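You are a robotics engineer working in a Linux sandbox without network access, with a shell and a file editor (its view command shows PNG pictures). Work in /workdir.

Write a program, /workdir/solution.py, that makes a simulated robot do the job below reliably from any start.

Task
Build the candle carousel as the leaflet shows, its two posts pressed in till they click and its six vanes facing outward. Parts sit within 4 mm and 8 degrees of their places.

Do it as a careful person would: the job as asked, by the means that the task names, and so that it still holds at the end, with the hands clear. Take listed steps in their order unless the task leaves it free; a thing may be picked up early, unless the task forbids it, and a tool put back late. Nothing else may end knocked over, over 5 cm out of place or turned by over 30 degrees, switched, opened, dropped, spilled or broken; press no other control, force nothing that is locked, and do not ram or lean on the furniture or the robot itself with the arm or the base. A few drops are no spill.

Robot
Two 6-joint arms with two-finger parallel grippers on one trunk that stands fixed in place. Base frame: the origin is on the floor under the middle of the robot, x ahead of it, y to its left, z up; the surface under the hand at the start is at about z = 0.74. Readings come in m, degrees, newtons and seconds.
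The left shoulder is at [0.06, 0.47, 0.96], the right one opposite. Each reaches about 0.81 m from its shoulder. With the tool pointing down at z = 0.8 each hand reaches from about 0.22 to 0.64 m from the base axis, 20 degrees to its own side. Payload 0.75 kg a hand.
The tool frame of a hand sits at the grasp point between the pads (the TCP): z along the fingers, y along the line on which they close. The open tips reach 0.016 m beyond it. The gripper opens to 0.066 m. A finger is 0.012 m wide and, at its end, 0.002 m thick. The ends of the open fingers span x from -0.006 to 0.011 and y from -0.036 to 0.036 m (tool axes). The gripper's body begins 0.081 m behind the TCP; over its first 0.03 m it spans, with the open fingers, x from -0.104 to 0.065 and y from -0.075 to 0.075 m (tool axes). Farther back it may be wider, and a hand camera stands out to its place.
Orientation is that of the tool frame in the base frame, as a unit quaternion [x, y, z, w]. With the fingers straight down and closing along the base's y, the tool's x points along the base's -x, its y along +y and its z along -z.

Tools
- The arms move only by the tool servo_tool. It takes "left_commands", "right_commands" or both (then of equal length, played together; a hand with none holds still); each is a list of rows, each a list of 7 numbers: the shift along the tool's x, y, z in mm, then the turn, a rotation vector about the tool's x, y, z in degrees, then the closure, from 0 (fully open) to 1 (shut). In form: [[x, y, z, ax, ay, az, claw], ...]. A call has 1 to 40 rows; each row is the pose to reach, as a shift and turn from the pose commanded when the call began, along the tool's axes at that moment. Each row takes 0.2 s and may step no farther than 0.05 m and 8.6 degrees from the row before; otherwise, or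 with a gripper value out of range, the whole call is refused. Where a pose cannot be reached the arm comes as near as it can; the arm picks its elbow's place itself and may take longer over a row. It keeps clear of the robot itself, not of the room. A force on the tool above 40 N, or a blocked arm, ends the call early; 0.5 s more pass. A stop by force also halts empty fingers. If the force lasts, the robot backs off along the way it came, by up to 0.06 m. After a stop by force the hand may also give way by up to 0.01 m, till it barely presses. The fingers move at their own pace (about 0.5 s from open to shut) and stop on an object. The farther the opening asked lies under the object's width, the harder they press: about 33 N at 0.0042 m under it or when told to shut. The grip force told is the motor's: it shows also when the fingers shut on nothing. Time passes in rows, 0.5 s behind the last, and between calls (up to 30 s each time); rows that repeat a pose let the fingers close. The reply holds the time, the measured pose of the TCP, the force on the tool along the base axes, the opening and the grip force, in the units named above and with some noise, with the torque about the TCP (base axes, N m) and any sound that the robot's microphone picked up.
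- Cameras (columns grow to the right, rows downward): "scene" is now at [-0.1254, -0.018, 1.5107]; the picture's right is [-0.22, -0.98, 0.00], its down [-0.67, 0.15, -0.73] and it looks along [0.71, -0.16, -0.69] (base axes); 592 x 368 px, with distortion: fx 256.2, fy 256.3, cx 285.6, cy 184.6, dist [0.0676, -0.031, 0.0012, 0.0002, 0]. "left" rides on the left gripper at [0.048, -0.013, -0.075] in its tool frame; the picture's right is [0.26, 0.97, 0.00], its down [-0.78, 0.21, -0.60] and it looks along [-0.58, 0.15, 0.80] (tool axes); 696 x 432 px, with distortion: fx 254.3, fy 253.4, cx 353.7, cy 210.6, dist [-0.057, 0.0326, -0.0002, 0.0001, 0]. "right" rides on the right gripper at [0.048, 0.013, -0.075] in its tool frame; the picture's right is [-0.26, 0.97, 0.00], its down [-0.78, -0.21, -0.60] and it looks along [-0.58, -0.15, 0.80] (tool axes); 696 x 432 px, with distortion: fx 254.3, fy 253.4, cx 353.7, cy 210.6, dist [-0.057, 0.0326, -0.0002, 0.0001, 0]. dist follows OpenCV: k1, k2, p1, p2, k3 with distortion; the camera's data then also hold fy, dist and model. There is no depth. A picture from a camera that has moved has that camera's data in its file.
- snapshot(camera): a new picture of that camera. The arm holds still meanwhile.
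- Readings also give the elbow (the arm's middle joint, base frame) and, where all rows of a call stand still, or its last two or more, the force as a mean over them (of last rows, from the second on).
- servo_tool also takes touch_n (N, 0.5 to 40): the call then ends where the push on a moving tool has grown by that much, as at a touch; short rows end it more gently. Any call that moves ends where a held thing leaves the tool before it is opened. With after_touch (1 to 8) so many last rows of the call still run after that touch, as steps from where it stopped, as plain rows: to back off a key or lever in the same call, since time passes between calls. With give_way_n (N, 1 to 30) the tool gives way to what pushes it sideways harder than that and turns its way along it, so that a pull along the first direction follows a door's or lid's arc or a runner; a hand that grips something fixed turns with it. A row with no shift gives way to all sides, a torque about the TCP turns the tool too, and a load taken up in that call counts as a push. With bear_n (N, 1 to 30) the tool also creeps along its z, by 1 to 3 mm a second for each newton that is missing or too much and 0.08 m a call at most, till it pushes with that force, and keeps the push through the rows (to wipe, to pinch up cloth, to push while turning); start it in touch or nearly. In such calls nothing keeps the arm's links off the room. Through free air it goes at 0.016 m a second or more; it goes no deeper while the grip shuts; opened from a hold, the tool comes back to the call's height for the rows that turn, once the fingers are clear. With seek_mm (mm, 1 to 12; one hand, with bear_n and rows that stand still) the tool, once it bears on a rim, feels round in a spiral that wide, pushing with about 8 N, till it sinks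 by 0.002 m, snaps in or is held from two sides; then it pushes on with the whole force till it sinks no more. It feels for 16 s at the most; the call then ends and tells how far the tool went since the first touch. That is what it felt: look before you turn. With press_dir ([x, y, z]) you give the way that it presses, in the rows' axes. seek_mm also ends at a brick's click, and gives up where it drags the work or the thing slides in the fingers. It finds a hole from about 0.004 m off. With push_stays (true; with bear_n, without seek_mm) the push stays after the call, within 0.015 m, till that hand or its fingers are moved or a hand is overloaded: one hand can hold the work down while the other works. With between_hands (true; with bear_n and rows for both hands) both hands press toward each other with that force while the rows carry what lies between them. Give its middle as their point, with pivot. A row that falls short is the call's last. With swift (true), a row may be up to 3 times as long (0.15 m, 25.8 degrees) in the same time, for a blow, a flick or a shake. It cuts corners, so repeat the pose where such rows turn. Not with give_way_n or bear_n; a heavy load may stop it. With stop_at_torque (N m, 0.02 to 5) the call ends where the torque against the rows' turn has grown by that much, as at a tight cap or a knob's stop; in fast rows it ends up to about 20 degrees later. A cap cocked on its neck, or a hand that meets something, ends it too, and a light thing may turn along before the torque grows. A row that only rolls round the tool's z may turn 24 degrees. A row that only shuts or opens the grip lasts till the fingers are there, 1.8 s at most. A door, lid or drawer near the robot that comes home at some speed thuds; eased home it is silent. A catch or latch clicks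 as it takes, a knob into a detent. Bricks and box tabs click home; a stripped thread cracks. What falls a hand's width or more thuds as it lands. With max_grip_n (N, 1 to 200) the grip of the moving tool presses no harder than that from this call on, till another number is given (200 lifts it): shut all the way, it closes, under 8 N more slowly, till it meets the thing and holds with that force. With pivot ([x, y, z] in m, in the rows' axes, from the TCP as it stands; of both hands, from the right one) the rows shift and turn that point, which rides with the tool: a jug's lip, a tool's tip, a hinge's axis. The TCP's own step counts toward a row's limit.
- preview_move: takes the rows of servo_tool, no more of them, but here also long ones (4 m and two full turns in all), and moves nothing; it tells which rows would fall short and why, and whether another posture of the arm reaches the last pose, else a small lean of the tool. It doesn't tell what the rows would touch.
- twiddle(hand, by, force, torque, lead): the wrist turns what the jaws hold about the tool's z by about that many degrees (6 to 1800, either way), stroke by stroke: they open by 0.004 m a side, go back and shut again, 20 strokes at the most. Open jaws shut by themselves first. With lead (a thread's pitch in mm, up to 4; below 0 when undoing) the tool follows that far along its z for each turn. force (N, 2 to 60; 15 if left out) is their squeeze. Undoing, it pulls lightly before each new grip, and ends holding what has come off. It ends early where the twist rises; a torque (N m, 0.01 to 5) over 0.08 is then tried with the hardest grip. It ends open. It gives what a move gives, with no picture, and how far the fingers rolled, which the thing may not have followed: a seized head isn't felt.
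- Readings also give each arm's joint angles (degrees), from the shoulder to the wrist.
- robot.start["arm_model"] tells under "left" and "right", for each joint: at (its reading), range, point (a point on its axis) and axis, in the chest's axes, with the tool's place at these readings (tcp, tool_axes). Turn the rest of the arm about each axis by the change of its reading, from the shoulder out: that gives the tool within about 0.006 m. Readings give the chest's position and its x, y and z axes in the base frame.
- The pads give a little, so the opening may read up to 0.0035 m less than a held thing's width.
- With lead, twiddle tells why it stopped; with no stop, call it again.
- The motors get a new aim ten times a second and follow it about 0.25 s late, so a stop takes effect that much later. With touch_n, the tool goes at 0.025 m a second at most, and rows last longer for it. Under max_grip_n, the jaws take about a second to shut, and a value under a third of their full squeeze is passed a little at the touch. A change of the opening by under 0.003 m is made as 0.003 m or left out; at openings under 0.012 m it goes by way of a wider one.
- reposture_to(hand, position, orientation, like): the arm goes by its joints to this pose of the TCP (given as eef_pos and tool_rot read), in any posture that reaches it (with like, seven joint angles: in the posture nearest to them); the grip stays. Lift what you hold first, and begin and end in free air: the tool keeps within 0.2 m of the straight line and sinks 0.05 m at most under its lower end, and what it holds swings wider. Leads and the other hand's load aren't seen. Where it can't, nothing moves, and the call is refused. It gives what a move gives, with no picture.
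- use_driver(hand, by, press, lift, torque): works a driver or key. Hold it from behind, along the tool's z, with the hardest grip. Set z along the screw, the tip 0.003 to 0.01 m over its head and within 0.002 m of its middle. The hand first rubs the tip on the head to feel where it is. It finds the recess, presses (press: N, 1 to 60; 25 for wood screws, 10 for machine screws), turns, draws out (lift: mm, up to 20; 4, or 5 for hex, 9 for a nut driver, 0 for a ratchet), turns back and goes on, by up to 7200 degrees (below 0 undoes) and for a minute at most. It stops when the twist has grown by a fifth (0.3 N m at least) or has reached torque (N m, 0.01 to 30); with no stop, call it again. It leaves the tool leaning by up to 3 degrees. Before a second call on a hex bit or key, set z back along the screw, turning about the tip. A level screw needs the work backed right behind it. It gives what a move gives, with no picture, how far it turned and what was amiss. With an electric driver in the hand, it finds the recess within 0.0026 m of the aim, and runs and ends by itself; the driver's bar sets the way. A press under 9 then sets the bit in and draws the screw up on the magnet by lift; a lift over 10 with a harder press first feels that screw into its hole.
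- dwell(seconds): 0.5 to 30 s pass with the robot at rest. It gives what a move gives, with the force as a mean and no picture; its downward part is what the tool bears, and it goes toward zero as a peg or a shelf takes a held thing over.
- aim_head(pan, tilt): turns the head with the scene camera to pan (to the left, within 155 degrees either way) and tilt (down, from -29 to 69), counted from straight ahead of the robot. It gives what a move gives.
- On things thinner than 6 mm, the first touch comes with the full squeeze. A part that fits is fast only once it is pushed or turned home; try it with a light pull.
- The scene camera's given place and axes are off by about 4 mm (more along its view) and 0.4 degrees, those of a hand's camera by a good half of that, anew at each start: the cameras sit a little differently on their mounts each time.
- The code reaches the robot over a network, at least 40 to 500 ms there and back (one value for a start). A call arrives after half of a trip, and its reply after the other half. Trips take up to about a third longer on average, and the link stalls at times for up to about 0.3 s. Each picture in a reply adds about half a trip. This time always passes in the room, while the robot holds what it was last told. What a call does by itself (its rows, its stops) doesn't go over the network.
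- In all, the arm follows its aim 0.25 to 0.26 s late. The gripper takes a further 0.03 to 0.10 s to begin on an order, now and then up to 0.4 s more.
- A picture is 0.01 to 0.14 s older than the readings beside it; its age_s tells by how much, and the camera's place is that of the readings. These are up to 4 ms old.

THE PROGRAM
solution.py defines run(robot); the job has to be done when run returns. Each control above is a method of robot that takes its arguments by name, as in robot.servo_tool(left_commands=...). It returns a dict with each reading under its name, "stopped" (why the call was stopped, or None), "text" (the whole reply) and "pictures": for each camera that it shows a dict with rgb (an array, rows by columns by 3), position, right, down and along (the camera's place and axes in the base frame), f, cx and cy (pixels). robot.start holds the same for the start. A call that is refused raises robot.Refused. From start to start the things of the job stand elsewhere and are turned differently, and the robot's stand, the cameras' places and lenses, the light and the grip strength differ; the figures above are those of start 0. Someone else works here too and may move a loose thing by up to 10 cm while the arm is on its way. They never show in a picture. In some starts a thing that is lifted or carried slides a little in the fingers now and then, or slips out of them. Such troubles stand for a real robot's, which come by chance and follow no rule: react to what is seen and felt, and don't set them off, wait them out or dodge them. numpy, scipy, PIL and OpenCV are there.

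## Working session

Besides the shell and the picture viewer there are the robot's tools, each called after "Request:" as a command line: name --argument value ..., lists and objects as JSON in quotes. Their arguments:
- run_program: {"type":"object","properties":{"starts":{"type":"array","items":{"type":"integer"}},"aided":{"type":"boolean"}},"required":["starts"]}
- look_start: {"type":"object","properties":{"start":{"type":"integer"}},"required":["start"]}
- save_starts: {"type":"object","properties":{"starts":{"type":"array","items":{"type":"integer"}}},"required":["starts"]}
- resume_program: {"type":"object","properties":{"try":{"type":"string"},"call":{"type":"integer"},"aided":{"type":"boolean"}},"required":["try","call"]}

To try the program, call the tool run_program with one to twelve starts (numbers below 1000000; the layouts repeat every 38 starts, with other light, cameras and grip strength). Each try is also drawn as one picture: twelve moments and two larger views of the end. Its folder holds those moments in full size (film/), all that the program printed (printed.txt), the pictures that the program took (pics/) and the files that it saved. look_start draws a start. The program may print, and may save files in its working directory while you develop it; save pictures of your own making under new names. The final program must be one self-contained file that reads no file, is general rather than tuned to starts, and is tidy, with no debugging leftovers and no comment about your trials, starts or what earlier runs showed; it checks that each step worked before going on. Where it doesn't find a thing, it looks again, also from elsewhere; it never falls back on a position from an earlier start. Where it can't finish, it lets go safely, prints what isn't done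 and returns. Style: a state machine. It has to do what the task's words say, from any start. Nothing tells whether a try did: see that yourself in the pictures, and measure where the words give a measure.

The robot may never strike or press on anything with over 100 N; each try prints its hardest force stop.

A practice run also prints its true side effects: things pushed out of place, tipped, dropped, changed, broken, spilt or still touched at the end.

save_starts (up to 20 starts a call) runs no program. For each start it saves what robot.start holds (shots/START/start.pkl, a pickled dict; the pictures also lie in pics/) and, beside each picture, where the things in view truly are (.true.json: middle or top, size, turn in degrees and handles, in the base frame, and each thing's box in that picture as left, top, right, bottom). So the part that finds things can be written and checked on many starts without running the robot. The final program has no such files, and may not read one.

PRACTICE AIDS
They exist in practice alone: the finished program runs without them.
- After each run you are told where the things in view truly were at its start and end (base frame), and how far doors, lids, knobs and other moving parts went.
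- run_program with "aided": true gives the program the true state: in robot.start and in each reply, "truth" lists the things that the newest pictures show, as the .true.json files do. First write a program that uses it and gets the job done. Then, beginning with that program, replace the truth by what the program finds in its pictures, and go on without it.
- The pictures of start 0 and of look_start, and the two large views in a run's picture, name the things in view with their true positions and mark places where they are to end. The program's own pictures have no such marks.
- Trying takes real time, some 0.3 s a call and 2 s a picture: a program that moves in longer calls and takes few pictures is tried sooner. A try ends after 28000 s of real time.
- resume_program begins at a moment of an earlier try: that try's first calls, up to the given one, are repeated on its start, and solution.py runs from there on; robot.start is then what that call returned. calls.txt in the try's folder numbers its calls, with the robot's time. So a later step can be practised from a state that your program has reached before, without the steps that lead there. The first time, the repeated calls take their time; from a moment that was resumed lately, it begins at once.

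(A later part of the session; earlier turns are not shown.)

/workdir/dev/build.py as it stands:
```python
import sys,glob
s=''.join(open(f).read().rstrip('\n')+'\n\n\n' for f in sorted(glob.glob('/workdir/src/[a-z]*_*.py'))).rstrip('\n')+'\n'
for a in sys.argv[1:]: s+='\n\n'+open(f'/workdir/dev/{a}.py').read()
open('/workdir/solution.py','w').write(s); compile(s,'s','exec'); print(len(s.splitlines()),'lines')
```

```bash
cd /workdir; cat > dev/cfg.py <<'E'
FROM = None
STOP = lambda shop: shop.setbacks > 3 or shop.state == 'fetch'
def PREP(shop): pass
E
python dev/build.py spy go cfg; cat src/e_arm.py
```

```text
2453 lines
# ----------------------------------------------------------------------------- arms

SHOULDERS = {"left": np.array([0.06, 0.47, 0.96]), "right": np.array([0.06, -0.47, 0.96])}
UPPER, BEND, FORE, HAND = np.hypot(0.3, 0.05955), np.arctan2(0.05955, 0.3), 0.3, 0.1997
LIMITS = np.array([[-120, -95, 20, -160, 10, -168], [120, 66, 160, 160, 120, 168]]) * DEG
FULL_OPENING = 0.066
TIP = np.array([2.0, 0, 16]) * MM                               # the middle of the fingertips in the tool frame
STIFFNESS = np.array([140, 280, 400, 85, 130, 85])              # N m a radian
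MASSES = (0.8, (0, 0, 0.18)), (0.75, (0, 0, 0.15)), (0.85, (-0.008, 0, -0.115))
SAG = np.array([0, 0.17, 0.1, 0.6, 0.45, 0.6]) * DEG            # for each N m of weight
FRICTION = np.array([0.13, 0.55, 0.38, 0.18, 0.22, 0.18]) * DEG
LOADED_FRICTION = np.array([0, 0.075, 0, 0, 0, 0]) * DEG
CALIBRATION = np.array([7 * MM] * 3 + [0.6 * DEG] * 3 + [3 * DEG] * 6 + [2 * MM] * 3 + [0.25 * DEG] * 3)
STEADINESS = np.diag([0.3 * MM] * 3 + [0.06 * DEG] * 3) ** 2


def links(q):
    """The poses of upper arm, forearm and tool, seen from the shoulder."""
    q = np.moveaxis(q, -1, 0)
    upper, fore = euler("ZY", q[0], q[1] + BEND), euler("ZY", q[0], q[1] + q[2])
    hand = fore @ euler("ZYZ", *q[3:])
    elbow = upper[..., 2] * UPPER
    return pose(upper), pose(fore, elbow), pose(hand, elbow + fore[..., 2] * FORE + hand[..., 2] * HAND)


def joints_for(T):
    """The joint angles that give a tool pose seen from the shoulder; NaN where it is out of reach."""
    x, y, z = np.moveaxis(T[..., :3, 3] - T[..., :3, 2] * HAND, -1, 0)
    cos = (x * x + y * y + z * z - UPPER ** 2 - FORE ** 2) / (2 * UPPER * FORE)
    bend, swing = np.arccos(np.clip(cos, -1, 1)), np.arctan2(y, x)
    lean = np.arctan2(np.hypot(x, y), z) - np.arctan2(FORE * np.sin(bend), UPPER + FORE * np.cos(bend))
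    M = np.swapaxes(euler("ZY", swing, lean + bend), -1, -2) @ T[..., :3, :3]
    q = np.stack([swing, lean - BEND, bend + BEND, np.arctan2(M[..., 1, 2], M[..., 0, 2]),
                  np.arccos(np.clip(M[..., 2, 2], -1, 1)), np.arctan2(M[..., 2, 1], -M[..., 2, 0])], -1)
    return np.where((cos > 1)[..., None], np.nan, q)


def jacobian(q):
    return gap(links(q + 1e-6 * np.eye(6))[2], links(q)[2]).T / 1e-6


def lead(q, slack):
    """How far the joints' aims lie beyond their angles, against the arm's weight and their friction."""
    probes = np.asarray(q)[..., None, :] + np.vstack([np.zeros(6), 1e-6 * np.eye(6)])
    energy = 9.81 * sum(mass * apply(T, middle)[..., 2] for T, (mass, middle) in zip(links(probes), MASSES))
    burden = (energy[..., 1:] - energy[..., :1]) / 1e-6
    return SAG * burden + slack * (FRICTION + LOADED_FRICTION * np.abs(burden))


def hand_bodies(T, opening):
    fingers = [Body(shape, T @ pose(p=Y * side * opening / 2), halo=1 * MM) for shape, side in zip(FINGERS, (1, -1))]
    return fingers + [Body(PALM, T, halo=3 * MM)]


class Trouble(Exception):
    """A step went wrong in a way that a fresh look may mend."""


class Arm:
    """One arm: where it truly is, as its camera has taught, and how to move it against its friction."""

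    def __init__(self, robot, side):
        self.robot, self.side = robot, side
        self.shoulder = pose(p=SHOULDERS[side])
        self.stand = self.shoulder.copy()
        self.errors = np.zeros(18)  # of the stand, the joints' zeros and the camera's mount
        self.doubt = np.diag(CALIBRATION ** 2)
        self.sightings = []
        self.slack = np.zeros(6)    # from -1 to 1: which way each joint's friction is taken up
        self.rest = np.array([-15 * np.sign(SHOULDERS[side][1]), -25, 100, 0, 85, 0]) * DEG
        self.claw = 0.0
        self.clicks = 0
        self.held = None
        self.other = None
        self.venture = None         # the tool pose that the hand is working toward
        self.mishaps = []           # those that came to nothing in the step at hand
        self.read(robot.start)
        self.aim = self.q + lead(self.q, 0)
        self.mount = inv(self.reading) @ camera_pose(robot.start["pictures"][side])

    def read(self, reply):
        self.reply = reply
        self.reading = pose(Rotation.from_quat(reply[self.side + "_tool_rot"]).as_matrix(), reply[self.side + "_eef_pos"])
        self.q = joints_for(inv(self.shoulder) @ self.reading)
        self.opening = reply[self.side + "_grip_width"]

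    def servo(self, rows, **options):
        reply = self.robot.servo_tool(**{self.side + "_commands": rows}, **options)
        self.read(reply)
        self.other.read(reply)
        self.clicks += "snap" in reply["text"]
        if reply["stopped"]:
            self.slack, self.aim = np.zeros(6), self.q
        return not reply["stopped"]

    def links(self, q=None, errors=None):
        errors = self.errors if errors is None else errors
        stand = nudged(self.stand, errors[..., :6])
        return [stand @ T for T in links((self.q if q is None else q) + errors[..., 6:12])]

    def tool(self, q=None):
        return self.links(q)[2]

    def lens(self, errors=None):
        """The camera's pose in the tool frame."""
        return nudged(self.mount, (self.errors if errors is None else errors)[..., 12:])

    def solve(self, T):
        """Joint readings for tool poses in the world; NaN where the joints' ranges forbid them."""
        q = joints_for(inv(nudged(self.stand, self.errors[:6])) @ T) - self.errors[6:12]
        return np.where(np.all((q > LIMITS[0]) & (q < LIMITS[1]), -1, keepdims=True), q, np.nan)

    def bodies(self):
        upper, fore, tool = self.links()
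        return hand_bodies(tool, self.opening) + [Body(UPPER_ARM, upper, halo=5 * MM), Body(FOREARM, fore, halo=5 * MM)]

    def camera(self, q):
        """The camera's pose at joint readings q, and how it changes with each of the errors."""
        errors = self.errors + np.vstack([np.zeros(18), 1e-6 * np.eye(18)])
        T = self.links(np.asarray(q)[..., None, :], errors)[2] @ self.lens(errors)
        return T[..., 0, :, :], np.swapaxes(gap(T[..., 1:, :, :], T[..., :1, :, :]), -1, -2) / 1e-6

    def vagueness(self):
        """How far the tool may lie from where it is thought to be."""
        J = self.camera(self.q)[1][:3]
        return np.sqrt(np.linalg.eigvalsh(J @ self.doubt @ J.T)[-1])

    def learn(self, q, T, spread):
        """Fits the errors anew, with one more sighting of the camera's true pose."""
        self.sightings.append((q, T, np.linalg.inv(spread + STEADINESS)))
        q, T, weight = map(np.array, zip(*self.sightings))
        for _ in range(3):
            expected, J = self.camera(q)
            miss = gap(T, expected)
            trust = 1 / (1 + np.einsum("ni,nij,nj->n", miss, weight, miss) / 30 * (len(q) > 5))
            JW = np.swapaxes(J, 1, 2) @ weight * trust[:, None, None]
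            self.doubt = np.linalg.inv((JW @ J).sum(0) + np.diag(CALIBRATION ** -2))
            self.errors = self.errors + self.doubt @ (np.einsum("nij,nj->i", JW, miss) - self.errors / CALIBRATION ** 2)

    def send(self, goals):
        """Moves the joints' aims through the given ones, a row each where the rows' limits allow."""
        aims = [self.aim]
        for goal in goals:
            for n in itertools.count(1):
                steps = np.linspace(aims[-1], goal, n + 1)
                T = links(steps)[2]
                step = gap(T[1:], T[:-1])
                if norm(step[:, :3]).max() < 0.049 and norm(step[:, 3:]).max() < 8.4 * DEG:
                    break
            aims += list(steps[1:])
        T = links(np.array(aims))[2]
        for first in range(0, len(T) - 1, 40):
            rows = inv(T[first]) @ T[first + 1:first + 41]
            rows = np.c_[rows[:, :3, 3] / MM, turn_of(rows[:, :3, :3]) / DEG, np.full(len(rows), self.claw)]
            self.aim = aims[first + len(rows)]
            if not self.servo(rows.tolist()):
                raise Trouble(f"the {self.side} arm was stopped: {self.reply['stopped']}")

    def follow(self, path, speed=1.0):
        """Moves through joint readings, taking up each joint's friction the way it is to go."""
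        path = np.vstack([self.q, path])
        fine = np.vstack([np.linspace(a, b, 8, endpoint=False) for a, b in zip(path, path[1:])] + [path[-1]])
        T = links(fine)[2]
        step = gap(T[1:], T[:-1])
        length = np.r_[0, np.cumsum(np.maximum(norm(step[:, :3]) / 0.044, norm(step[:, 3:]) / (7.6 * DEG)) + 1e-9)]
        pace = np.ones(int(np.ceil(length[-1] / speed)))
        pace = np.r_[0.5, pace, 0.5, 0.2] if len(pace) > 1 and speed > 0.2 else pace
        marks = np.r_[0, np.cumsum(pace)] / pace.sum() * length[-1]
        rows = np.stack([np.interp(marks, length, column) for column in fine.T], 1)
        slack = [self.slack]
        for change in np.diff(rows, axis=0):
            slack.append(slack[-1] + np.clip(np.abs(change) / (0.06 * DEG), 0, 1) * (np.sign(change) - slack[-1]))
        self.slack = slack[-1]
        self.send(rows + lead(rows, np.array([slack[1]] + slack[1:])))
        idle = lead(self.q, 0)
        moved = ((self.q - path[0]) * self.slack > 0.2 * DEG) & (np.abs(self.slack) > 0.7)
        felt = np.clip((self.aim - self.q - idle) / (lead(self.q, 1) - idle), -1, 1)
        self.slack = np.where(moved, np.sign(self.slack), felt)
        self.aim = self.q + lead(self.q, self.slack)

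    def postures(self, *poses):
        """The joint readings along straight lines through tool poses."""
        way, poses = [], (self.tool(), *poses)
        for start, end in zip(poses, poses[1:]):
            step = gap(end, start)
            n = 1 + int(max(norm(step[:3]) / 0.012, norm(step[3:]) / (3 * DEG)))
            way += list(nudged(start, np.outer(np.arange(1, n + 1) / n, step)))
        path = self.solve(np.array(way))
        if not np.abs(np.diff(np.vstack([self.q, path]), axis=0)).max() < 60 * DEG:
            raise Trouble(f"the {self.side} arm is at the end of its reach")
        return path

    def line(self, *poses, speed=0.25):
        self.follow(self.postures(*poses), speed)

    def peck(self, T, lift, touching):
        """Rises above a tool pose and comes down on it, each time with the joints' friction set alike.

        Where it ends beside its way, or short of it without `touching`, the aims are taken to be off by that.
        """
        top, bottom = self.postures(shifted(T, lift))[-1], self.postures(T)[-1]
        slack = np.where(bottom > top, 1, -1)
        run_up = top - slack * np.maximum(0.2 * DEG - np.abs(bottom - top) / 2, 0)
        way = np.linspace(top, bottom, 5)[[0, 0, 1, 2, 3, 4]]
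        self.send([run_up + lead(top, -slack)] * 2 + list(way + lead(way, slack)))
        short = (self.tool() - T)[:3, 3] @ lift / (lift @ lift)
        if touching:
            self.aim = self.aim + 0.4 * (self.q - bottom - min(short, 0.5) * (short > 0) * (top - bottom))
        else:
            self.aim = self.aim + 0.65 * (self.q - bottom)
        self.relax()

    def sink(self, shift, force=np.zeros(3)):
        """Moves on slowly from where the tool is, with a push behind it."""
        start, end = self.q, self.postures(shifted(self.tool(), shift))[-1]
        slack = np.clip((end - start) / (0.02 * DEG * norm(shift) / MM), -1, 1)
        way = np.linspace(start, end, 2 + int(norm(shift) / (2.5 * MM)))
        self.send(way + lead(way, slack) + self.torques(force) / STIFFNESS)
        self.relax()

    def torques(self, force):
        """What the joints have to give for the fingertips to push with a force in the world."""
        force, q = self.stand[:3, :3].T @ force, self.q + self.errors[6:12]
        return jacobian(q).T @ np.r_[force, np.cross(links(q)[2][:3, :3] @ TIP, force)]

    def bear(self, force):
        """Changes the aims, by what the motors tell of their effort, so that they push with a force."""
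        felt = self.reply.get(self.side + "_mean force", self.reply[self.side + "_contact_force"])
        given = -jacobian(self.q).T @ np.r_[felt, self.reply[self.side + "_wrist_torque"]]
        aim = self.aim + 0.8 * (self.torques(force) - given) / STIFFNESS
        self.slack = np.zeros(6)
        self.send([(self.aim + aim) / 2] + [aim] * 4)

    def relax(self):
        """Gives up any push, so that the arm neither creeps nor springs; a joint that moves tells of a wrong aim."""
        self.slack = np.zeros(6)
        for _ in range(2):
            before, idle = self.q, self.q + lead(self.q, 0)
            if np.abs(idle - self.aim).max() > 0.12 * DEG:
                self.send(np.linspace(self.aim, idle, 3)[1:])
            moved = np.abs(self.q - before) > 0.35 * DEG
            self.aim = np.where(moved, self.q + lead(self.q, 0.7 * np.sign(self.q - before)), self.aim)
            if not moved.any():
                break

    def grip(self, opening, force=200):
        self.claw = float(np.clip(1 - opening / FULL_OPENING, 0, 1))
        self.servo([[0.0] * 6 + [self.claw]] * 2, max_grip_n=force)
```

Request:
run_program --starts '[46,52]'

```text
start 46: the program ran to its end; ended at 100 s after 43 calls; force stops 0; side effects: none; picture: runs/028_start46/film.png
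truly, at the start (base frame, m): red tealight middle [0.32, 0.141, 0.757], turned 10.0 degrees; red tealight middle [0.294, -0.089, 0.757], turned 86.0 degrees; red tealight middle [0.662, 0.239, 0.757], turned 62.0 degrees; red tealight middle [0.389, 0.139, 0.757], turned -117.0 degrees; carousel rotor middle [0.435, 0.338, 0.814], turned -65.0 degrees; little tree middle [0.58, 0.157, 0.784], turned -90.0 degrees; little tree middle [0.58, 0.107, 0.784], turned -90.0 degrees; bridge bar middle [0.59, -0.283, 0.765], turned -90.0 degrees; vane hub middle [0.495, 0.117, 0.768], turned -90.0 degrees; carousel vane middle [0.285, -0.258, 0.754], turned 117.0 degrees; carousel vane middle [0.384, -0.456, 0.752], turned -103.0 degrees; carousel vane middle [0.339, -0.343, 0.761], turned 30.0 degrees; carousel vane middle [0.486, -0.208, 0.767], turned 0.0 degrees; carousel vane middle [0.51, -0.296, 0.761], turned 82.0 degrees; carousel vane middle [0.459, -0.435, 0.749], turned -34.0 degrees; carousel post middle [0.58, 0.262, 0.817], turned -90.0 degrees
truly, at the end (base frame, m): red tealight middle [0.32, 0.141, 0.757], turned 10.0 degrees; red tealight middle [0.294, -0.089, 0.757], turned 86.0 degrees; red tealight middle [0.662, 0.239, 0.757], turned 62.0 degrees; red tealight middle [0.389, 0.139, 0.757], turned -117.0 degrees; carousel rotor middle [0.435, 0.338, 0.814], turned -65.0 degrees; little tree middle [0.58, 0.157, 0.784], turned -90.0 degrees; little tree middle [0.58, 0.107, 0.784], turned -90.0 degrees; bridge bar middle [0.59, -0.283, 0.765], turned -90.0 degrees; vane hub middle [0.495, 0.117, 0.768], turned -90.0 degrees; carousel vane middle [0.285, -0.258, 0.754], turned 117.0 degrees; carousel vane middle [0.384, -0.456, 0.752], turned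 -103.0 degrees; carousel vane middle [0.339, -0.343, 0.761], turned 30.0 degrees; carousel vane middle [0.486, -0.208, 0.767], turned 0.0 degrees; carousel vane middle [0.51, -0.296, 0.761], turned 82.0 degrees; carousel vane middle [0.459, -0.435, 0.749], turned -34.0 degrees; carousel post middle [0.58, 0.262, 0.817], turned -90.0 degrees

start 52: the program ran to its end; ended at 103 s after 43 calls; force stops 0; side effects: none; picture: runs/028_start52/film.png
truly, at the start (base frame, m): red tealight middle [0.329, 0.207, 0.757], turned -2.0 degrees; red tealight middle [0.304, 0.038, 0.757], turned -23.0 degrees; red tealight middle [0.351, 0.362, 0.757], turned -111.0 degrees; red tealight middle [0.658, 0.296, 0.757], turned -129.0 degrees; carousel rotor middle [0.492, 0.418, 0.815], turned 127.0 degrees; little tree middle [0.58, 0.257, 0.784], turned -90.0 degrees; little tree middle [0.58, 0.207, 0.784], turned -90.0 degrees; bridge bar middle [0.59, -0.183, 0.765], turned -90.0 degrees; vane hub middle [0.459, 0.226, 0.768], turned -80.0 degrees; carousel vane middle [0.517, -0.311, 0.755], turned 40.0 degrees; carousel vane middle [0.299, -0.203, 0.762], turned 45.0 degrees; carousel vane middle [0.415, -0.268, 0.763], turned 7.0 degrees; carousel vane middle [0.519, -0.141, 0.761], turned -34.0 degrees; carousel vane middle [0.511, -0.234, 0.761], turned 172.0 degrees; carousel vane middle [0.332, -0.113, 0.76], turned 159.0 degrees; carousel post middle [0.58, 0.362, 0.817], turned -90.0 degrees
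truly, at the end (base frame, m): red tealight middle [0.329, 0.207, 0.757], turned -2.0 degrees; red tealight middle [0.304, 0.038, 0.757], turned -23.0 degrees; red tealight middle [0.351, 0.362, 0.757], turned -111.0 degrees; red tealight middle [0.658, 0.296, 0.757], turned -129.0 degrees; carousel rotor middle [0.492, 0.418, 0.815], turned 127.0 degrees; little tree middle [0.58, 0.257, 0.784], turned -90.0 degrees; little tree middle [0.58, 0.207, 0.784], turned -90.0 degrees; bridge bar middle [0.59, -0.183, 0.765], turned -90.0 degrees; vane hub middle [0.459, 0.226, 0.768], turned -80.0 degrees; carousel vane middle [0.517, -0.311, 0.755], turned 40.0 degrees; carousel vane middle [0.299, -0.203, 0.762], turned 45.0 degrees; carousel vane middle [0.415, -0.268, 0.763], turned 7.0 degrees; carousel vane middle [0.519, -0.141, 0.761], turned -34.0 degrees; carousel vane middle [0.511, -0.234, 0.761], turned 172.0 degrees; carousel vane middle [0.332, -0.113, 0.76], turned 159.0 degrees; carousel post middle [0.58, 0.362, 0.817], turned -90.0 degrees
```

```bash
cd /workdir; for s in 46 52; do cat runs/028_start$s/notes.txt; cat runs/028_start$s/printed.txt; done
```

```text
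== look_round n=0 t=0 cpu=1
== choose n=4 t=7.3 cpu=3
== take_stock n=4 t=7.3 cpu=3
[('post', [101.0, 270.0, 4.0]), ('post', [100.0, 321.0, 4.0]), ('tree', [100.0, 165.0, 9.0]), ('tree', [100.0, 215.0, 9.0]), ('bridge', [110.0, -225.0, 12.0]), ('tealight', [-186.0, -32.0, -0.0]), ('tealight', [-160.0, 200.0, -0.0]), ('tealight', [-91.0, 197.0, -0.0]), ('tealight', [183.0, 297.0, -1.0]), ('rotor', [-38.0, 364.0, -8.0]), ('hub', [15.0, 175.0, 0.0]), ('vane', [-25.0, -150.0, 1.0]), ('vane', [43.0, -271.0, 7.0]), ('vane', [-167.0, -308.0, 2.0]), ('vane', [-165.0, -220.0, 2.0]), ('vane', [-56.0, -372.0, -5.0]), ('vane', [-73.0, -372.0, -1.0])]
== choose n=43 t=99.7 cpu=113
== fetch n=43 t=99.7 cpu=113
peak MB 315
== look_round n=0 t=0 cpu=1
== choose n=4 t=8.1 cpu=2
== take_stock n=4 t=8.1 cpu=2
[('post', [100.0, 270.0, 4.0]), ('post', [101.0, 321.0, 4.0]), ('tree', [101.0, 215.0, 9.0]), ('tree', [100.0, 165.0, 9.0]), ('bridge', [110.0, -225.0, 12.0]), ('tealight', [-151.0, 165.0, -0.0]), ('tealight', [178.0, 254.0, -0.0]), ('tealight', [-129.0, 320.0, -0.0]), ('tealight', [-176.0, -4.0, -0.0]), ('rotor', [-4.0, 333.0, 1.0]), ('hub', [-21.0, 184.0, -0.0]), ('vane', [-114.0, -158.0, 2.0]), ('vane', [25.0, -385.0, -5.0]), ('vane', [-98.0, -314.0, 0.0]), ('vane', [64.0, -262.0, 7.0]), ('vane', [-191.0, -279.0, 10.0]), ('vane', [4.0, -180.0, 7.0])]
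== choose n=43 t=102.7 cpu=106
== fetch n=43 t=102.7 cpu=106
peak MB 319
```

```bash
cd /workdir; cat > dev/cfg.py <<'E'
FROM = None
STOP = lambda shop: shop.setbacks > 7
def PREP(shop): pass
E
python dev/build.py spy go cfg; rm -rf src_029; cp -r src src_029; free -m
```

```text
2453 lines
               total        used        free      shared  buff/cache   available
Mem:            3984         249        3819          13          79        3735
Swap:              0           0           0
```

Request:
run_program --starts '[84,90,41,64,40,43,69,55,38,57]'

```text
start 84: the program ran to its end; ended at 2197 s after 1117 calls; force stops 0; side effects: none; picture: runs/029_start84/film.png
truly, at the start (base frame, m): red tealight middle [0.32, 0.141, 0.757], turned 10.0 degrees; red tealight middle [0.294, -0.089, 0.757], turned 86.0 degrees; red tealight middle [0.662, 0.239, 0.757], turned 62.0 degrees; red tealight middle [0.389, 0.139, 0.757], turned -117.0 degrees; carousel rotor middle [0.435, 0.338, 0.814], turned -65.0 degrees; little tree middle [0.58, 0.157, 0.784], turned -90.0 degrees; little tree middle [0.58, 0.107, 0.784], turned -90.0 degrees; bridge bar middle [0.59, -0.283, 0.765], turned -90.0 degrees; vane hub middle [0.495, 0.117, 0.768], turned -90.0 degrees; carousel vane middle [0.285, -0.258, 0.754], turned 117.0 degrees; carousel vane middle [0.384, -0.456, 0.752], turned -103.0 degrees; carousel vane middle [0.339, -0.343, 0.761], turned 30.0 degrees; carousel vane middle [0.486, -0.208, 0.767], turned 0.0 degrees; carousel vane middle [0.51, -0.296, 0.761], turned 82.0 degrees; carousel vane middle [0.459, -0.435, 0.749], turned -34.0 degrees; carousel post middle [0.58, 0.262, 0.817], turned -90.0 degrees
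truly, at the end (base frame, m): red tealight middle [0.541, -0.014, 0.77], turned 2.0 degrees; red tealight middle [0.425, -0.096, 0.77], turned 62.0 degrees; red tealight middle [0.541, -0.095, 0.77], turned -22.0 degrees; red tealight middle [0.424, -0.015, 0.77], turned -75.0 degrees; carousel rotor middle [0.482, -0.054, 0.833], turned -89.0 degrees; little tree middle [0.482, -0.026, 0.798], turned -141.0 degrees; little tree middle [0.483, -0.083, 0.798], turned 14.0 degrees; bridge bar middle [0.482, -0.054, 0.876], turned -89.0 degrees; vane hub middle [0.481, -0.054, 0.911], turned -27.0 degrees; carousel vane middle [0.478, 0.01, 0.91], turned 93.0 degrees; carousel vane middle [0.427, -0.089, 0.91], turned -147.0 degrees; carousel vane middle [0.424, -0.025, 0.909], turned 153.0 degrees; carousel vane middle [0.535, -0.019, 0.91], turned 33.0 degrees; carousel vane middle [0.538, -0.083, 0.91], turned -27.0 degrees; carousel vane middle [0.485, -0.118, 0.91], turned -87.0 degrees; carousel post middle [0.483, -0.127, 0.819], turned 4.0 degrees
fetch: a tealight is not where it was
fetch: the fingers missed a tealight
fetch: a tealight is not where it was
build_in: a post cannot be made out in the fingers
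build_in: a post cannot be made out in the fingers
The carousel is built.

start 90: the program ran to its end; ended at 2692 s after 1691 calls; force stops 0; side effects: none; picture: runs/029_start90/film.png
truly, at the start (base frame, m): red tealight middle [0.329, 0.207, 0.757], turned -2.0 degrees; red tealight middle [0.304, 0.038, 0.757], turned -23.0 degrees; red tealight middle [0.351, 0.362, 0.757], turned -111.0 degrees; red tealight middle [0.658, 0.296, 0.757], turned -129.0 degrees; carousel rotor middle [0.491, 0.418, 0.815], turned 127.0 degrees; little tree middle [0.58, 0.257, 0.784], turned -90.0 degrees; little tree middle [0.58, 0.207, 0.784], turned -90.0 degrees; bridge bar middle [0.59, -0.183, 0.765], turned -90.0 degrees; vane hub middle [0.459, 0.226, 0.768], turned -80.0 degrees; carousel vane middle [0.517, -0.311, 0.755], turned 40.0 degrees; carousel vane middle [0.299, -0.203, 0.762], turned 45.0 degrees; carousel vane middle [0.415, -0.268, 0.763], turned 7.0 degrees; carousel vane middle [0.519, -0.141, 0.761], turned -34.0 degrees; carousel vane middle [0.511, -0.234, 0.761], turned 172.0 degrees; carousel vane middle [0.332, -0.113, 0.76], turned 159.0 degrees; carousel post middle [0.58, 0.362, 0.817], turned -90.0 degrees
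truly, at the end (base frame, m): red tealight middle [0.421, 0.006, 0.77], turned -44.0 degrees; red tealight middle [0.421, 0.087, 0.77], turned -15.0 degrees; red tealight middle [0.537, 0.088, 0.77], turned -68.0 degrees; red tealight middle [0.538, 0.007, 0.77], turned -176.0 degrees; carousel rotor middle [0.479, 0.047, 0.833], turned 92.0 degrees; little tree middle [0.478, 0.076, 0.798], turned -140.0 degrees; little tree middle [0.48, 0.018, 0.798], turned -143.0 degrees; bridge bar middle [0.479, 0.047, 0.876], turned -90.0 degrees; vane hub middle [0.48, 0.047, 0.911], turned -30.0 degrees; carousel vane middle [0.536, 0.079, 0.91], turned 30.0 degrees; carousel vane middle [0.424, 0.015, 0.91], turned -150.0 degrees; carousel vane middle [0.48, -0.018, 0.91], turned -90.0 degrees; carousel vane middle [0.48, 0.111, 0.91], turned 90.0 degrees; carousel vane middle [0.424, 0.079, 0.911], turned 150.0 degrees; carousel vane middle [0.536, 0.014, 0.909], turned -30.0 degrees; carousel post middle [0.478, 0.119, 0.819], turned -58.0 degrees
set_down: a post had to be left on the mat
fetch: a tealight is not where it was
build_in: a tealight did not stay where it was put
click: a post did not click
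fetch: the right hand does not get to a post
click: a post did not click
click: a post did not click
click: a post did not click
build_in: a tree does not find its way in
build_in: the left arm is at the end of its reach
build_in: a bridge does not find its way in
fetch: a vane is not where it was
build_in: a vane does not sit in its place
The carousel is built.

start 41: the program ran to its end; ended at 2051 s after 1259 calls; force stops 0; side effects: none; picture: runs/029_start41/film.png
truly, at the start (base frame, m): red tealight middle [0.326, -0.09, 0.757], turned 85.0 degrees; red tealight middle [0.323, 0.116, 0.757], turned -141.0 degrees; red tealight middle [0.42, 0.106, 0.757], turned -95.0 degrees; red tealight middle [0.321, -0.026, 0.757], turned -140.0 degrees; carousel rotor middle [0.472, 0.234, 0.814], turned -33.0 degrees; little tree middle [0.58, 0.057, 0.784], turned -90.0 degrees; little tree middle [0.58, 0.007, 0.784], turned -90.0 degrees; bridge bar middle [0.59, -0.383, 0.765], turned -90.0 degrees; vane hub middle [0.495, 0.017, 0.768], turned -90.0 degrees; carousel vane middle [0.392, -0.33, 0.761], turned 123.0 degrees; carousel vane middle [0.341, -0.222, 0.761], turned -128.0 degrees; carousel vane middle [0.322, -0.383, 0.764], turned -64.0 degrees; carousel vane middle [0.689, -0.439, 0.761], turned -71.0 degrees; carousel vane middle [0.332, -0.507, 0.755], turned 33.0 degrees; carousel vane middle [0.513, -0.462, 0.761], turned -143.0 degrees; carousel post middle [0.58, 0.162, 0.817], turned -90.0 degrees
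truly, at the end (base frame, m): red tealight middle [0.541, -0.199, 0.77], turned 56.0 degrees; red tealight middle [0.542, -0.118, 0.77], turned 177.0 degrees; red tealight middle [0.425, -0.198, 0.77], turned 136.0 degrees; red tealight middle [0.425, -0.116, 0.77], turned -160.0 degrees; carousel rotor middle [0.483, -0.158, 0.833], turned -91.0 degrees; little tree middle [0.482, -0.187, 0.798], turned -115.0 degrees; little tree middle [0.484, -0.129, 0.798], turned 155.0 degrees; bridge bar middle [0.484, -0.158, 0.876], turned -91.0 degrees; vane hub middle [0.483, -0.157, 0.911], turned -91.0 degrees; carousel vane middle [0.538, -0.19, 0.91], turned -31.0 degrees; carousel vane middle [0.427, -0.125, 0.909], turned 149.0 degrees; carousel vane middle [0.539, -0.126, 0.91], turned 29.0 degrees; carousel vane middle [0.483, -0.093, 0.91], turned 89.0 degrees; carousel vane middle [0.426, -0.189, 0.91], turned -151.0 degrees; carousel vane middle [0.482, -0.222, 0.91], turned -91.0 degrees; carousel post middle [0.482, -0.23, 0.819], turned -150.0 degrees
build_in: the left arm is at the end of its reach
build_in: the left arm is at the end of its reach
build_in: the left arm is at the end of its reach
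examine: a tree had to be left on the mat
fetch: the right arm fell short
fetch: the right arm fell short
build_in: a vane does not sit in its place
The carousel is built.

start 64: the program ran to its end; ended at 371 s after 232 calls; force stops 0; side effects: none; picture: runs/029_start64/film.png
truly, at the start (base frame, m): red tealight middle [0.31, -0.078, 0.757], turned -94.0 degrees; red tealight middle [0.298, 0.081, 0.757], turned 8.0 degrees; red tealight middle [0.643, 0.131, 0.757], turned 62.0 degrees; red tealight middle [0.356, 0.029, 0.757], turned 90.0 degrees; carousel rotor middle [0.458, 0.186, 0.829], turned 47.0 degrees; little tree middle [0.58, 0.057, 0.784], turned -90.0 degrees; little tree middle [0.58, 0.007, 0.784], turned -90.0 degrees; bridge bar middle [0.59, -0.383, 0.765], turned -90.0 degrees; vane hub middle [0.498, 0.033, 0.768], turned -93.0 degrees; carousel vane middle [0.371, -0.308, 0.767], turned 0.0 degrees; carousel vane middle [0.409, -0.545, 0.752], turned -29.0 degrees; carousel vane middle [0.376, -0.411, 0.758], turned 79.0 degrees; carousel vane middle [0.32, -0.175, 0.761], turned 97.0 degrees; carousel vane middle [0.486, -0.373, 0.767], turned 0.0 degrees; carousel vane middle [0.494, -0.49, 0.761], turned -111.0 degrees; carousel post middle [0.58, 0.162, 0.817], turned -90.0 degrees
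truly, at the end (base frame, m): red tealight middle [0.42, -0.119, 0.77], turned -121.0 degrees; red tealight middle [0.537, -0.116, 0.77], turned -40.0 degrees; red tealight middle [0.689, 0.101, 0.757], turned 65.0 degrees; red tealight middle [0.538, -0.198, 0.77], turned 57.0 degrees; carousel rotor middle [0.458, 0.186, 0.829], turned 47.0 degrees; little tree middle [0.58, 0.057, 0.784], turned -90.0 degrees; little tree middle [0.58, 0.007, 0.784], turned -90.0 degrees; bridge bar middle [0.59, -0.383, 0.765], turned -90.0 degrees; vane hub middle [0.498, 0.033, 0.768], turned -92.0 degrees; carousel vane middle [0.371, -0.308, 0.767], turned 0.0 degrees; carousel vane middle [0.409, -0.545, 0.752], turned -29.0 degrees; carousel vane middle [0.376, -0.411, 0.758], turned 79.0 degrees; carousel vane middle [0.32, -0.175, 0.761], turned 97.0 degrees; carousel vane middle [0.486, -0.373, 0.767], turned 0.0 degrees; carousel vane middle [0.492, -0.49, 0.759], turned -113.0 degrees; carousel post middle [0.354, 0.006, 0.757], turned -166.0 degrees
fetch: a tealight is not where it was
make_way: no hand reaches a tealight
make_way: no hand reaches a tealight
make_way: no hand reaches a tealight
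make_way: no hand reaches a tealight
make_way: no hand reaches a tealight
make_way: no hand reaches a tealight

start 40: the program ran to its end; ended at 3009 s after 1722 calls; force stops 0; side effects: none; picture: runs/029_start40/film.png
truly, at the start (base frame, m): red tealight middle [0.316, 0.1, 0.757], turned 141.0 degrees; red tealight middle [0.302, 0.312, 0.757], turned 93.0 degrees; red tealight middle [0.363, 0.353, 0.757], turned -139.0 degrees; red tealight middle [0.584, 0.408, 0.753], turned -7.0 degrees; carousel rotor middle [0.475, 0.332, 0.829], turned -90.0 degrees; little tree middle [0.58, 0.257, 0.784], turned -90.0 degrees; little tree middle [0.58, 0.207, 0.784], turned -90.0 degrees; bridge bar middle [0.59, -0.183, 0.765], turned -90.0 degrees; vane hub middle [0.495, 0.217, 0.768], turned -90.0 degrees; carousel vane middle [0.333, -0.315, 0.753], turned -2.0 degrees; carousel vane middle [0.385, -0.153, 0.761], turned 99.0 degrees; carousel vane middle [0.323, 0.009, 0.761], turned -67.0 degrees; carousel vane middle [0.486, -0.108, 0.767], turned 0.0 degrees; carousel vane middle [0.51, -0.186, 0.761], turned 100.0 degrees; carousel vane middle [0.529, -0.332, 0.749], turned -18.0 degrees; carousel post middle [0.58, 0.362, 0.817], turned -90.0 degrees
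truly, at the end (base frame, m): red tealight middle [0.422, 0.081, 0.77], turned 151.0 degrees; red tealight middle [0.541, 0.002, 0.77], turned -13.0 degrees; red tealight middle [0.539, 0.083, 0.77], turned 106.0 degrees; red tealight middle [0.424, 0.0, 0.77], turned 13.0 degrees; carousel rotor middle [0.482, 0.042, 0.833], turned 113.0 degrees; little tree middle [0.47, 0.068, 0.798], turned -166.0 degrees; little tree middle [0.493, 0.015, 0.798], turned 25.0 degrees; bridge bar middle [0.482, 0.042, 0.876], turned -89.0 degrees; vane hub middle [0.483, 0.043, 0.911], turned -149.0 degrees; carousel vane middle [0.539, 0.012, 0.91], turned -29.0 degrees; carousel vane middle [0.428, 0.01, 0.911], turned -149.0 degrees; carousel vane middle [0.426, 0.074, 0.91], turned 151.0 degrees; carousel vane middle [0.481, 0.107, 0.909], turned 91.0 degrees; carousel vane middle [0.538, 0.076, 0.909], turned 31.0 degrees; carousel vane middle [0.484, -0.021, 0.911], turned -89.0 degrees; carousel post middle [0.48, 0.113, 0.819], turned -134.0 degrees
build_in: the left arm is at the end of its reach
build_in: the left arm is at the end of its reach
build_in: a tree does not sit in its place
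build_in: a tree does not find its way in
build_in: a bridge does not find its way in
build_in: the left arm was stopped: stopped in row 7 (left hand): the held thing left the tool; the commanded pose is now the measured one
mend: a hub slipped from the fingers
build_in: a hub does not find its way in
build_in: a hub does not find its way in
align: no hand can turn the rotor
The carousel is built.

start 43: the program ran to its end; ended at 804 s after 472 calls; force stops 0; side effects: carousel rotor is still touched; picture: runs/029_start43/film.png
truly, at the start (base frame, m): red tealight middle [0.306, 0.021, 0.757], turned 179.0 degrees; red tealight middle [0.324, 0.149, 0.757], turned 43.0 degrees; red tealight middle [0.361, 0.385, 0.757], turned 63.0 degrees; red tealight middle [0.35, 0.222, 0.757], turned -62.0 degrees; carousel rotor middle [0.482, 0.379, 0.829], turned -41.0 degrees; little tree middle [0.58, 0.257, 0.784], turned -90.0 degrees; little tree middle [0.58, 0.207, 0.784], turned -90.0 degrees; bridge bar middle [0.59, -0.183, 0.765], turned -90.0 degrees; vane hub middle [0.495, 0.217, 0.768], turned -90.0 degrees; carousel vane middle [0.323, -0.068, 0.757], turned -131.0 degrees; carousel vane middle [0.371, -0.173, 0.767], turned 0.0 degrees; carousel vane middle [0.363, -0.249, 0.759], turned 36.0 degrees; carousel vane middle [0.484, -0.301, 0.761], turned -28.0 degrees; carousel vane middle [0.455, -0.108, 0.766], turned -90.0 degrees; carousel vane middle [0.531, -0.222, 0.761], turned -141.0 degrees; carousel post middle [0.58, 0.362, 0.817], turned -90.0 degrees
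truly, at the end (base frame, m): red tealight middle [0.424, -0.003, 0.77], turned -174.0 degrees; red tealight middle [0.424, 0.078, 0.77], turned 44.0 degrees; red tealight middle [0.54, -0.004, 0.77], turned -69.0 degrees; red tealight middle [0.541, 0.077, 0.77], turned 5.0 degrees; carousel rotor middle [0.469, 0.04, 0.888], turned -180.0 degrees; little tree middle [0.58, 0.257, 0.784], turned -90.0 degrees; little tree middle [0.58, 0.207, 0.784], turned -90.0 degrees; bridge bar middle [0.59, -0.183, 0.765], turned -90.0 degrees; vane hub middle [0.495, 0.217, 0.768], turned -90.0 degrees; carousel vane middle [0.322, -0.069, 0.757], turned -132.0 degrees; carousel vane middle [0.371, -0.173, 0.767], turned 0.0 degrees; carousel vane middle [0.363, -0.249, 0.759], turned 36.0 degrees; carousel vane middle [0.484, -0.301, 0.761], turned -28.0 degrees; carousel vane middle [0.454, -0.109, 0.766], turned -91.0 degrees; carousel vane middle [0.531, -0.222, 0.761], turned -141.0 degrees; carousel post middle [0.481, -0.035, 0.819], turned 163.0 degrees
fetch: a rotor is not where it was
build_in: a rotor does not sit in its place
build_in: the right arm fell short
build_in: the right arm fell short
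deliver: the right arm fell short
deliver: the right arm fell short
deliver: the right arm fell short
deliver: the right arm fell short

start 69: the program ran to its end; ended at 2150 s after 1400 calls; force stops 0; side effects: none; picture: runs/029_start69/film.png
truly, at the start (base frame, m): red tealight middle [0.292, 0.067, 0.757], turned 148.0 degrees; red tealight middle [0.291, 0.148, 0.757], turned 115.0 degrees; red tealight middle [0.602, 0.354, 0.753], turned 139.0 degrees; red tealight middle [0.282, 0.242, 0.757], turned 179.0 degrees; carousel rotor middle [0.386, 0.298, 0.829], turned -54.0 degrees; little tree middle [0.53, 0.207, 0.784], turned -90.0 degrees; little tree middle [0.53, 0.157, 0.784], turned -90.0 degrees; bridge bar middle [0.54, -0.233, 0.765], turned -90.0 degrees; vane hub middle [0.445, 0.167, 0.768], turned -90.0 degrees; carousel vane middle [0.471, -0.351, 0.754], turned -119.0 degrees; carousel vane middle [0.281, -0.216, 0.763], turned -58.0 degrees; carousel vane middle [0.321, -0.288, 0.767], turned 0.0 degrees; carousel vane middle [0.398, -0.174, 0.763], turned -24.0 degrees; carousel vane middle [0.262, -0.02, 0.761], turned 139.0 degrees; carousel vane middle [0.383, -0.381, 0.749], turned -24.0 degrees; carousel post middle [0.53, 0.312, 0.817], turned -90.0 degrees
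truly, at the end (base frame, m): red tealight middle [0.375, -0.055, 0.77], turned 143.0 degrees; red tealight middle [0.377, 0.027, 0.77], turned 112.0 degrees; red tealight middle [0.493, 0.025, 0.77], turned 85.0 degrees; red tealight middle [0.492, -0.056, 0.77], turned 82.0 degrees; carousel rotor middle [0.435, -0.014, 0.833], turned -87.0 degrees; little tree middle [0.436, -0.043, 0.798], turned 31.0 degrees; little tree middle [0.433, 0.014, 0.798], turned -179.0 degrees; bridge bar middle [0.434, -0.014, 0.876], turned -91.0 degrees; vane hub middle [0.436, -0.014, 0.911], turned 29.0 degrees; carousel vane middle [0.492, 0.018, 0.909], turned 29.0 degrees; carousel vane middle [0.491, -0.047, 0.91], turned -31.0 degrees; carousel vane middle [0.379, -0.045, 0.911], turned -151.0 degrees; carousel vane middle [0.437, 0.051, 0.909], turned 89.0 degrees; carousel vane middle [0.381, 0.02, 0.91], turned 149.0 degrees; carousel vane middle [0.434, -0.078, 0.91], turned -91.0 degrees; carousel post middle [0.435, 0.057, 0.819], turned -118.0 degrees
click: a post did not click
build_in: a tree does not sit in its place
build_in: a tree does not find its way in
build_in: a bridge cannot be made out in the fingers
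set_down: a bridge had to be left on the mat
build_in: a hub does not find its way in
fetch: a vane is not where it was
seek: the right arm fell short
The carousel is built.

start 55: the program ran to its end; ended at 4278 s after 2333 calls; force stops 0; side effects: carousel vane is still touched; picture: runs/029_start55/film.png
truly, at the start (base frame, m): red tealight middle [0.398, 0.133, 0.757], turned 135.0 degrees; red tealight middle [0.316, -0.044, 0.757], turned -105.0 degrees; red tealight middle [0.31, 0.307, 0.753], turned -180.0 degrees; red tealight middle [0.678, 0.199, 0.757], turned 40.0 degrees; carousel rotor middle [0.504, 0.344, 0.814], turned 164.0 degrees; little tree middle [0.58, 0.157, 0.784], turned -90.0 degrees; little tree middle [0.58, 0.107, 0.784], turned -90.0 degrees; bridge bar middle [0.59, -0.283, 0.765], turned -90.0 degrees; vane hub middle [0.495, 0.117, 0.768], turned -90.0 degrees; carousel vane middle [0.383, -0.225, 0.763], turned 149.0 degrees; carousel vane middle [0.349, -0.381, 0.759], turned 6.0 degrees; carousel vane middle [0.371, -0.338, 0.767], turned 0.0 degrees; carousel vane middle [0.511, -0.216, 0.761], turned 141.0 degrees; carousel vane middle [0.453, -0.436, 0.75], turned 169.0 degrees; carousel vane middle [0.32, -0.106, 0.761], turned 40.0 degrees; carousel post middle [0.58, 0.262, 0.817], turned -90.0 degrees
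truly, at the end (base frame, m): red tealight middle [0.445, -0.003, 0.77], turned 106.0 degrees; red tealight middle [0.449, -0.085, 0.77], turned -123.0 degrees; red tealight middle [0.562, 0.0, 0.77], turned 23.0 degrees; red tealight middle [0.565, -0.08, 0.77], turned 40.0 degrees; carousel rotor middle [0.505, -0.043, 0.833], turned 113.0 degrees; little tree middle [0.494, -0.016, 0.798], turned -108.0 degrees; little tree middle [0.517, -0.069, 0.798], turned -30.0 degrees; bridge bar middle [0.505, -0.043, 0.876], turned -88.0 degrees; vane hub middle [0.506, -0.045, 0.911], turned -68.0 degrees; carousel vane middle [0.442, -0.036, 0.911], turned 172.0 degrees; carousel vane middle [0.508, -0.104, 0.931], turned -88.0 degrees; carousel vane middle [0.482, 0.015, 0.913], turned 112.0 degrees; carousel vane middle [0.53, -0.104, 0.908], turned -68.0 degrees; carousel vane middle [0.546, 0.006, 0.912], turned 52.0 degrees; carousel vane middle [0.466, -0.095, 0.908], turned -128.0 degrees; carousel post middle [0.508, -0.114, 0.819], turned -143.0 degrees
set_down: a post had to be left on the mat
set_down: a post had to be left on the mat
build_in: a tealight does not find its way in
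click: a post did not click
build_in: the left arm is at the end of its reach
build_in: the left arm is at the end of its reach
build_in: a tree does not find its way in
build_in: a tree does not sit in its place
build_in: a hub does not find its way in
build_in: a hub does not find its way in
build_in: a hub does not find its way in
fetch: a vane is not where it was
fetch: the right hand does not get to a vane
fetch: the right hand does not get to a vane
build_in: a vane did not stay where it was put
align: the right hand does not get to a tree
align: no hand can turn the rotor
build_in: a vane does not sit in its place
fetch: a vane is not where it was
fetch: a vane is not where it was
fetch: the fingers missed a vane
fetch: the fingers missed a vane
fetch: the fingers missed a vane
fetch: a vane is not where it was
fetch: a vane is not where it was
build_in: the right arm is at the end of its reach

start 38: the program ran to its end; ended at 2842 s after 1622 calls; force stops 0; side effects: none; picture: runs/029_start38/film.png
truly, at the start (base frame, m): red tealight middle [0.34, -0.117, 0.757], turned -122.0 degrees; red tealight middle [0.314, 0.007, 0.757], turned -6.0 degrees; red tealight middle [0.34, 0.222, 0.757], turned -90.0 degrees; red tealight middle [0.338, 0.283, 0.757], turned -96.0 degrees; carousel rotor middle [0.492, 0.284, 0.829], turned 26.0 degrees; little tree middle [0.58, 0.157, 0.784], turned -90.0 degrees; little tree middle [0.58, 0.107, 0.784], turned -90.0 degrees; bridge bar middle [0.59, -0.283, 0.765], turned -90.0 degrees; vane hub middle [0.439, 0.127, 0.768], turned 90.0 degrees; carousel vane middle [0.371, -0.208, 0.767], turned 0.0 degrees; carousel vane middle [0.29, -0.362, 0.754], turned 102.0 degrees; carousel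 vane middle [0.396, -0.378, 0.761], turned -104.0 degrees; carousel vane middle [0.309, -0.053, 0.754], turned -177.0 degrees; carousel vane middle [0.525, -0.261, 0.761], turned -34.0 degrees; carousel vane middle [0.464, -0.375, 0.761], turned 135.0 degrees; carousel post middle [0.58, 0.262, 0.817], turned -90.0 degrees
truly, at the end (base frame, m): red tealight middle [0.428, -0.021, 0.77], turned -128.0 degrees; red tealight middle [0.428, -0.102, 0.77], turned -19.0 degrees; red tealight middle [0.544, -0.019, 0.77], turned 134.0 degrees; red tealight middle [0.545, -0.101, 0.77], turned 133.0 degrees; carousel rotor middle [0.486, -0.062, 0.833], turned -53.0 degrees; little tree middle [0.503, -0.084, 0.798], turned 1.0 degrees; little tree middle [0.468, -0.038, 0.798], turned -112.0 degrees; bridge bar middle [0.486, -0.062, 0.876], turned 91.0 degrees; vane hub middle [0.485, -0.063, 0.911], turned -28.0 degrees; carousel vane middle [0.54, -0.029, 0.912], turned 32.0 degrees; carousel vane middle [0.483, 0.001, 0.912], turned 92.0 degrees; carousel vane middle [0.542, -0.093, 0.91], turned -28.0 degrees; carousel vane middle [0.487, -0.127, 0.908], turned -88.0 degrees; carousel vane middle [0.43, -0.097, 0.909], turned -149.0 degrees; carousel vane middle [0.428, -0.033, 0.91], turned 152.0 degrees; carousel post middle [0.485, 0.011, 0.819], turned -88.0 degrees
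build_in: a tealight does not sit in its place
click: a post did not click
click: a post did not click
click: a post did not click
click: a post did not click
build_in: the right arm is at the end of its reach
build_in: a bridge does not find its way in
build_in: a hub does not find its way in
build_in: a hub cannot be made out in the fingers
align: no hand can turn the rotor
align: no hand can turn the rotor
align: no hand can turn the rotor
align: no hand can turn the rotor
The carousel is built.

start 57: the program ran to its end; ended at 3239 s after 1977 calls; force stops 2, the hardest at 40 N; side effects: none; picture: runs/029_start57/film.png
truly, at the start (base frame, m): red tealight middle [0.33, 0.26, 0.757], turned 103.0 degrees; red tealight middle [0.357, 0.178, 0.757], turned 11.0 degrees; red tealight middle [0.343, 0.354, 0.753], turned -138.0 degrees; red tealight middle [0.328, 0.036, 0.757], turned 48.0 degrees; carousel rotor middle [0.468, 0.393, 0.814], turned -114.0 degrees; little tree middle [0.58, 0.207, 0.784], turned -90.0 degrees; little tree middle [0.58, 0.157, 0.784], turned -90.0 degrees; bridge bar middle [0.59, -0.233, 0.765], turned -90.0 degrees; vane hub middle [0.479, 0.189, 0.768], turned -13.0 degrees; carousel vane middle [0.406, -0.36, 0.756], turned 172.0 degrees; carousel vane middle [0.438, -0.254, 0.765], turned -79.0 degrees; carousel vane middle [0.342, -0.378, 0.756], turned -97.0 degrees; carousel vane middle [0.657, -0.314, 0.761], turned -111.0 degrees; carousel vane middle [0.331, -0.08, 0.761], turned -137.0 degrees; carousel vane middle [0.501, -0.312, 0.761], turned 118.0 degrees; carousel post middle [0.58, 0.312, 0.817], turned -90.0 degrees
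truly, at the end (base frame, m): red tealight middle [0.53, -0.067, 0.77], turned 135.0 degrees; red tealight middle [0.534, 0.014, 0.77], turned 111.0 degrees; red tealight middle [0.414, -0.063, 0.77], turned 109.0 degrees; red tealight middle [0.418, 0.018, 0.77], turned 41.0 degrees; carousel rotor middle [0.474, -0.024, 0.833], turned -23.0 degrees; little tree middle [0.501, -0.036, 0.798], turned 69.0 degrees; little tree middle [0.454, -0.051, 0.788], turned 56.0 degrees; bridge bar middle [0.474, -0.024, 0.876], turned -92.0 degrees; vane hub middle [0.473, -0.024, 0.911], turned -151.0 degrees; carousel vane middle [0.472, -0.089, 0.91], turned -91.0 degrees; carousel vane middle [0.474, 0.04, 0.91], turned 89.0 degrees; carousel vane middle [0.529, 0.007, 0.91], turned 29.0 degrees; carousel vane middle [0.417, -0.056, 0.909], turned -151.0 degrees; carousel vane middle [0.418, 0.009, 0.909], turned 149.0 degrees; carousel vane middle [0.528, -0.057, 0.91], turned -31.0 degrees; carousel post middle [0.477, 0.048, 0.819], turned -122.0 degrees
build_in: the left arm is at the end of its reach
build_in: the left arm is at the end of its reach
fetch: a rotor is not where it was
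build_in: a tree does not find its way in
build_in: a vane sticks on its way in
build_in: a vane does not sit in its place
build_in: a vane does not sit in its place
build_in: a vane cannot be made out in the fingers
deliver: the left arm fell short
build_in: a vane does not find its way in
build_in: the right arm was stopped: stopped in row 8 (right hand): the force on the tool passed its limit at 40 N (the readings are from after the stop); the commanded pose is now the measured one
build_in: the right arm is at the end of its reach
deliver: the right arm fell short
build_in: the left arm was stopped: stopped in row 6 (left hand): the force on the tool passed its limit at 40 N (the readings are from after the stop); the commanded pose is now the measured one
build_in: the left arm is at the end of its reach
deliver: the left arm fell short
build_in: a vane did not stay where it was put
align: the fingers missed a tree
align: no hand can turn the rotor
inspect: the right arm fell short
inspect: the right arm fell short
inspect: the right arm fell short
inspect: the right arm fell short
inspect: the right arm fell short
inspect: the right arm fell short
inspect: the right arm fell short
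inspect: the right arm fell short
```

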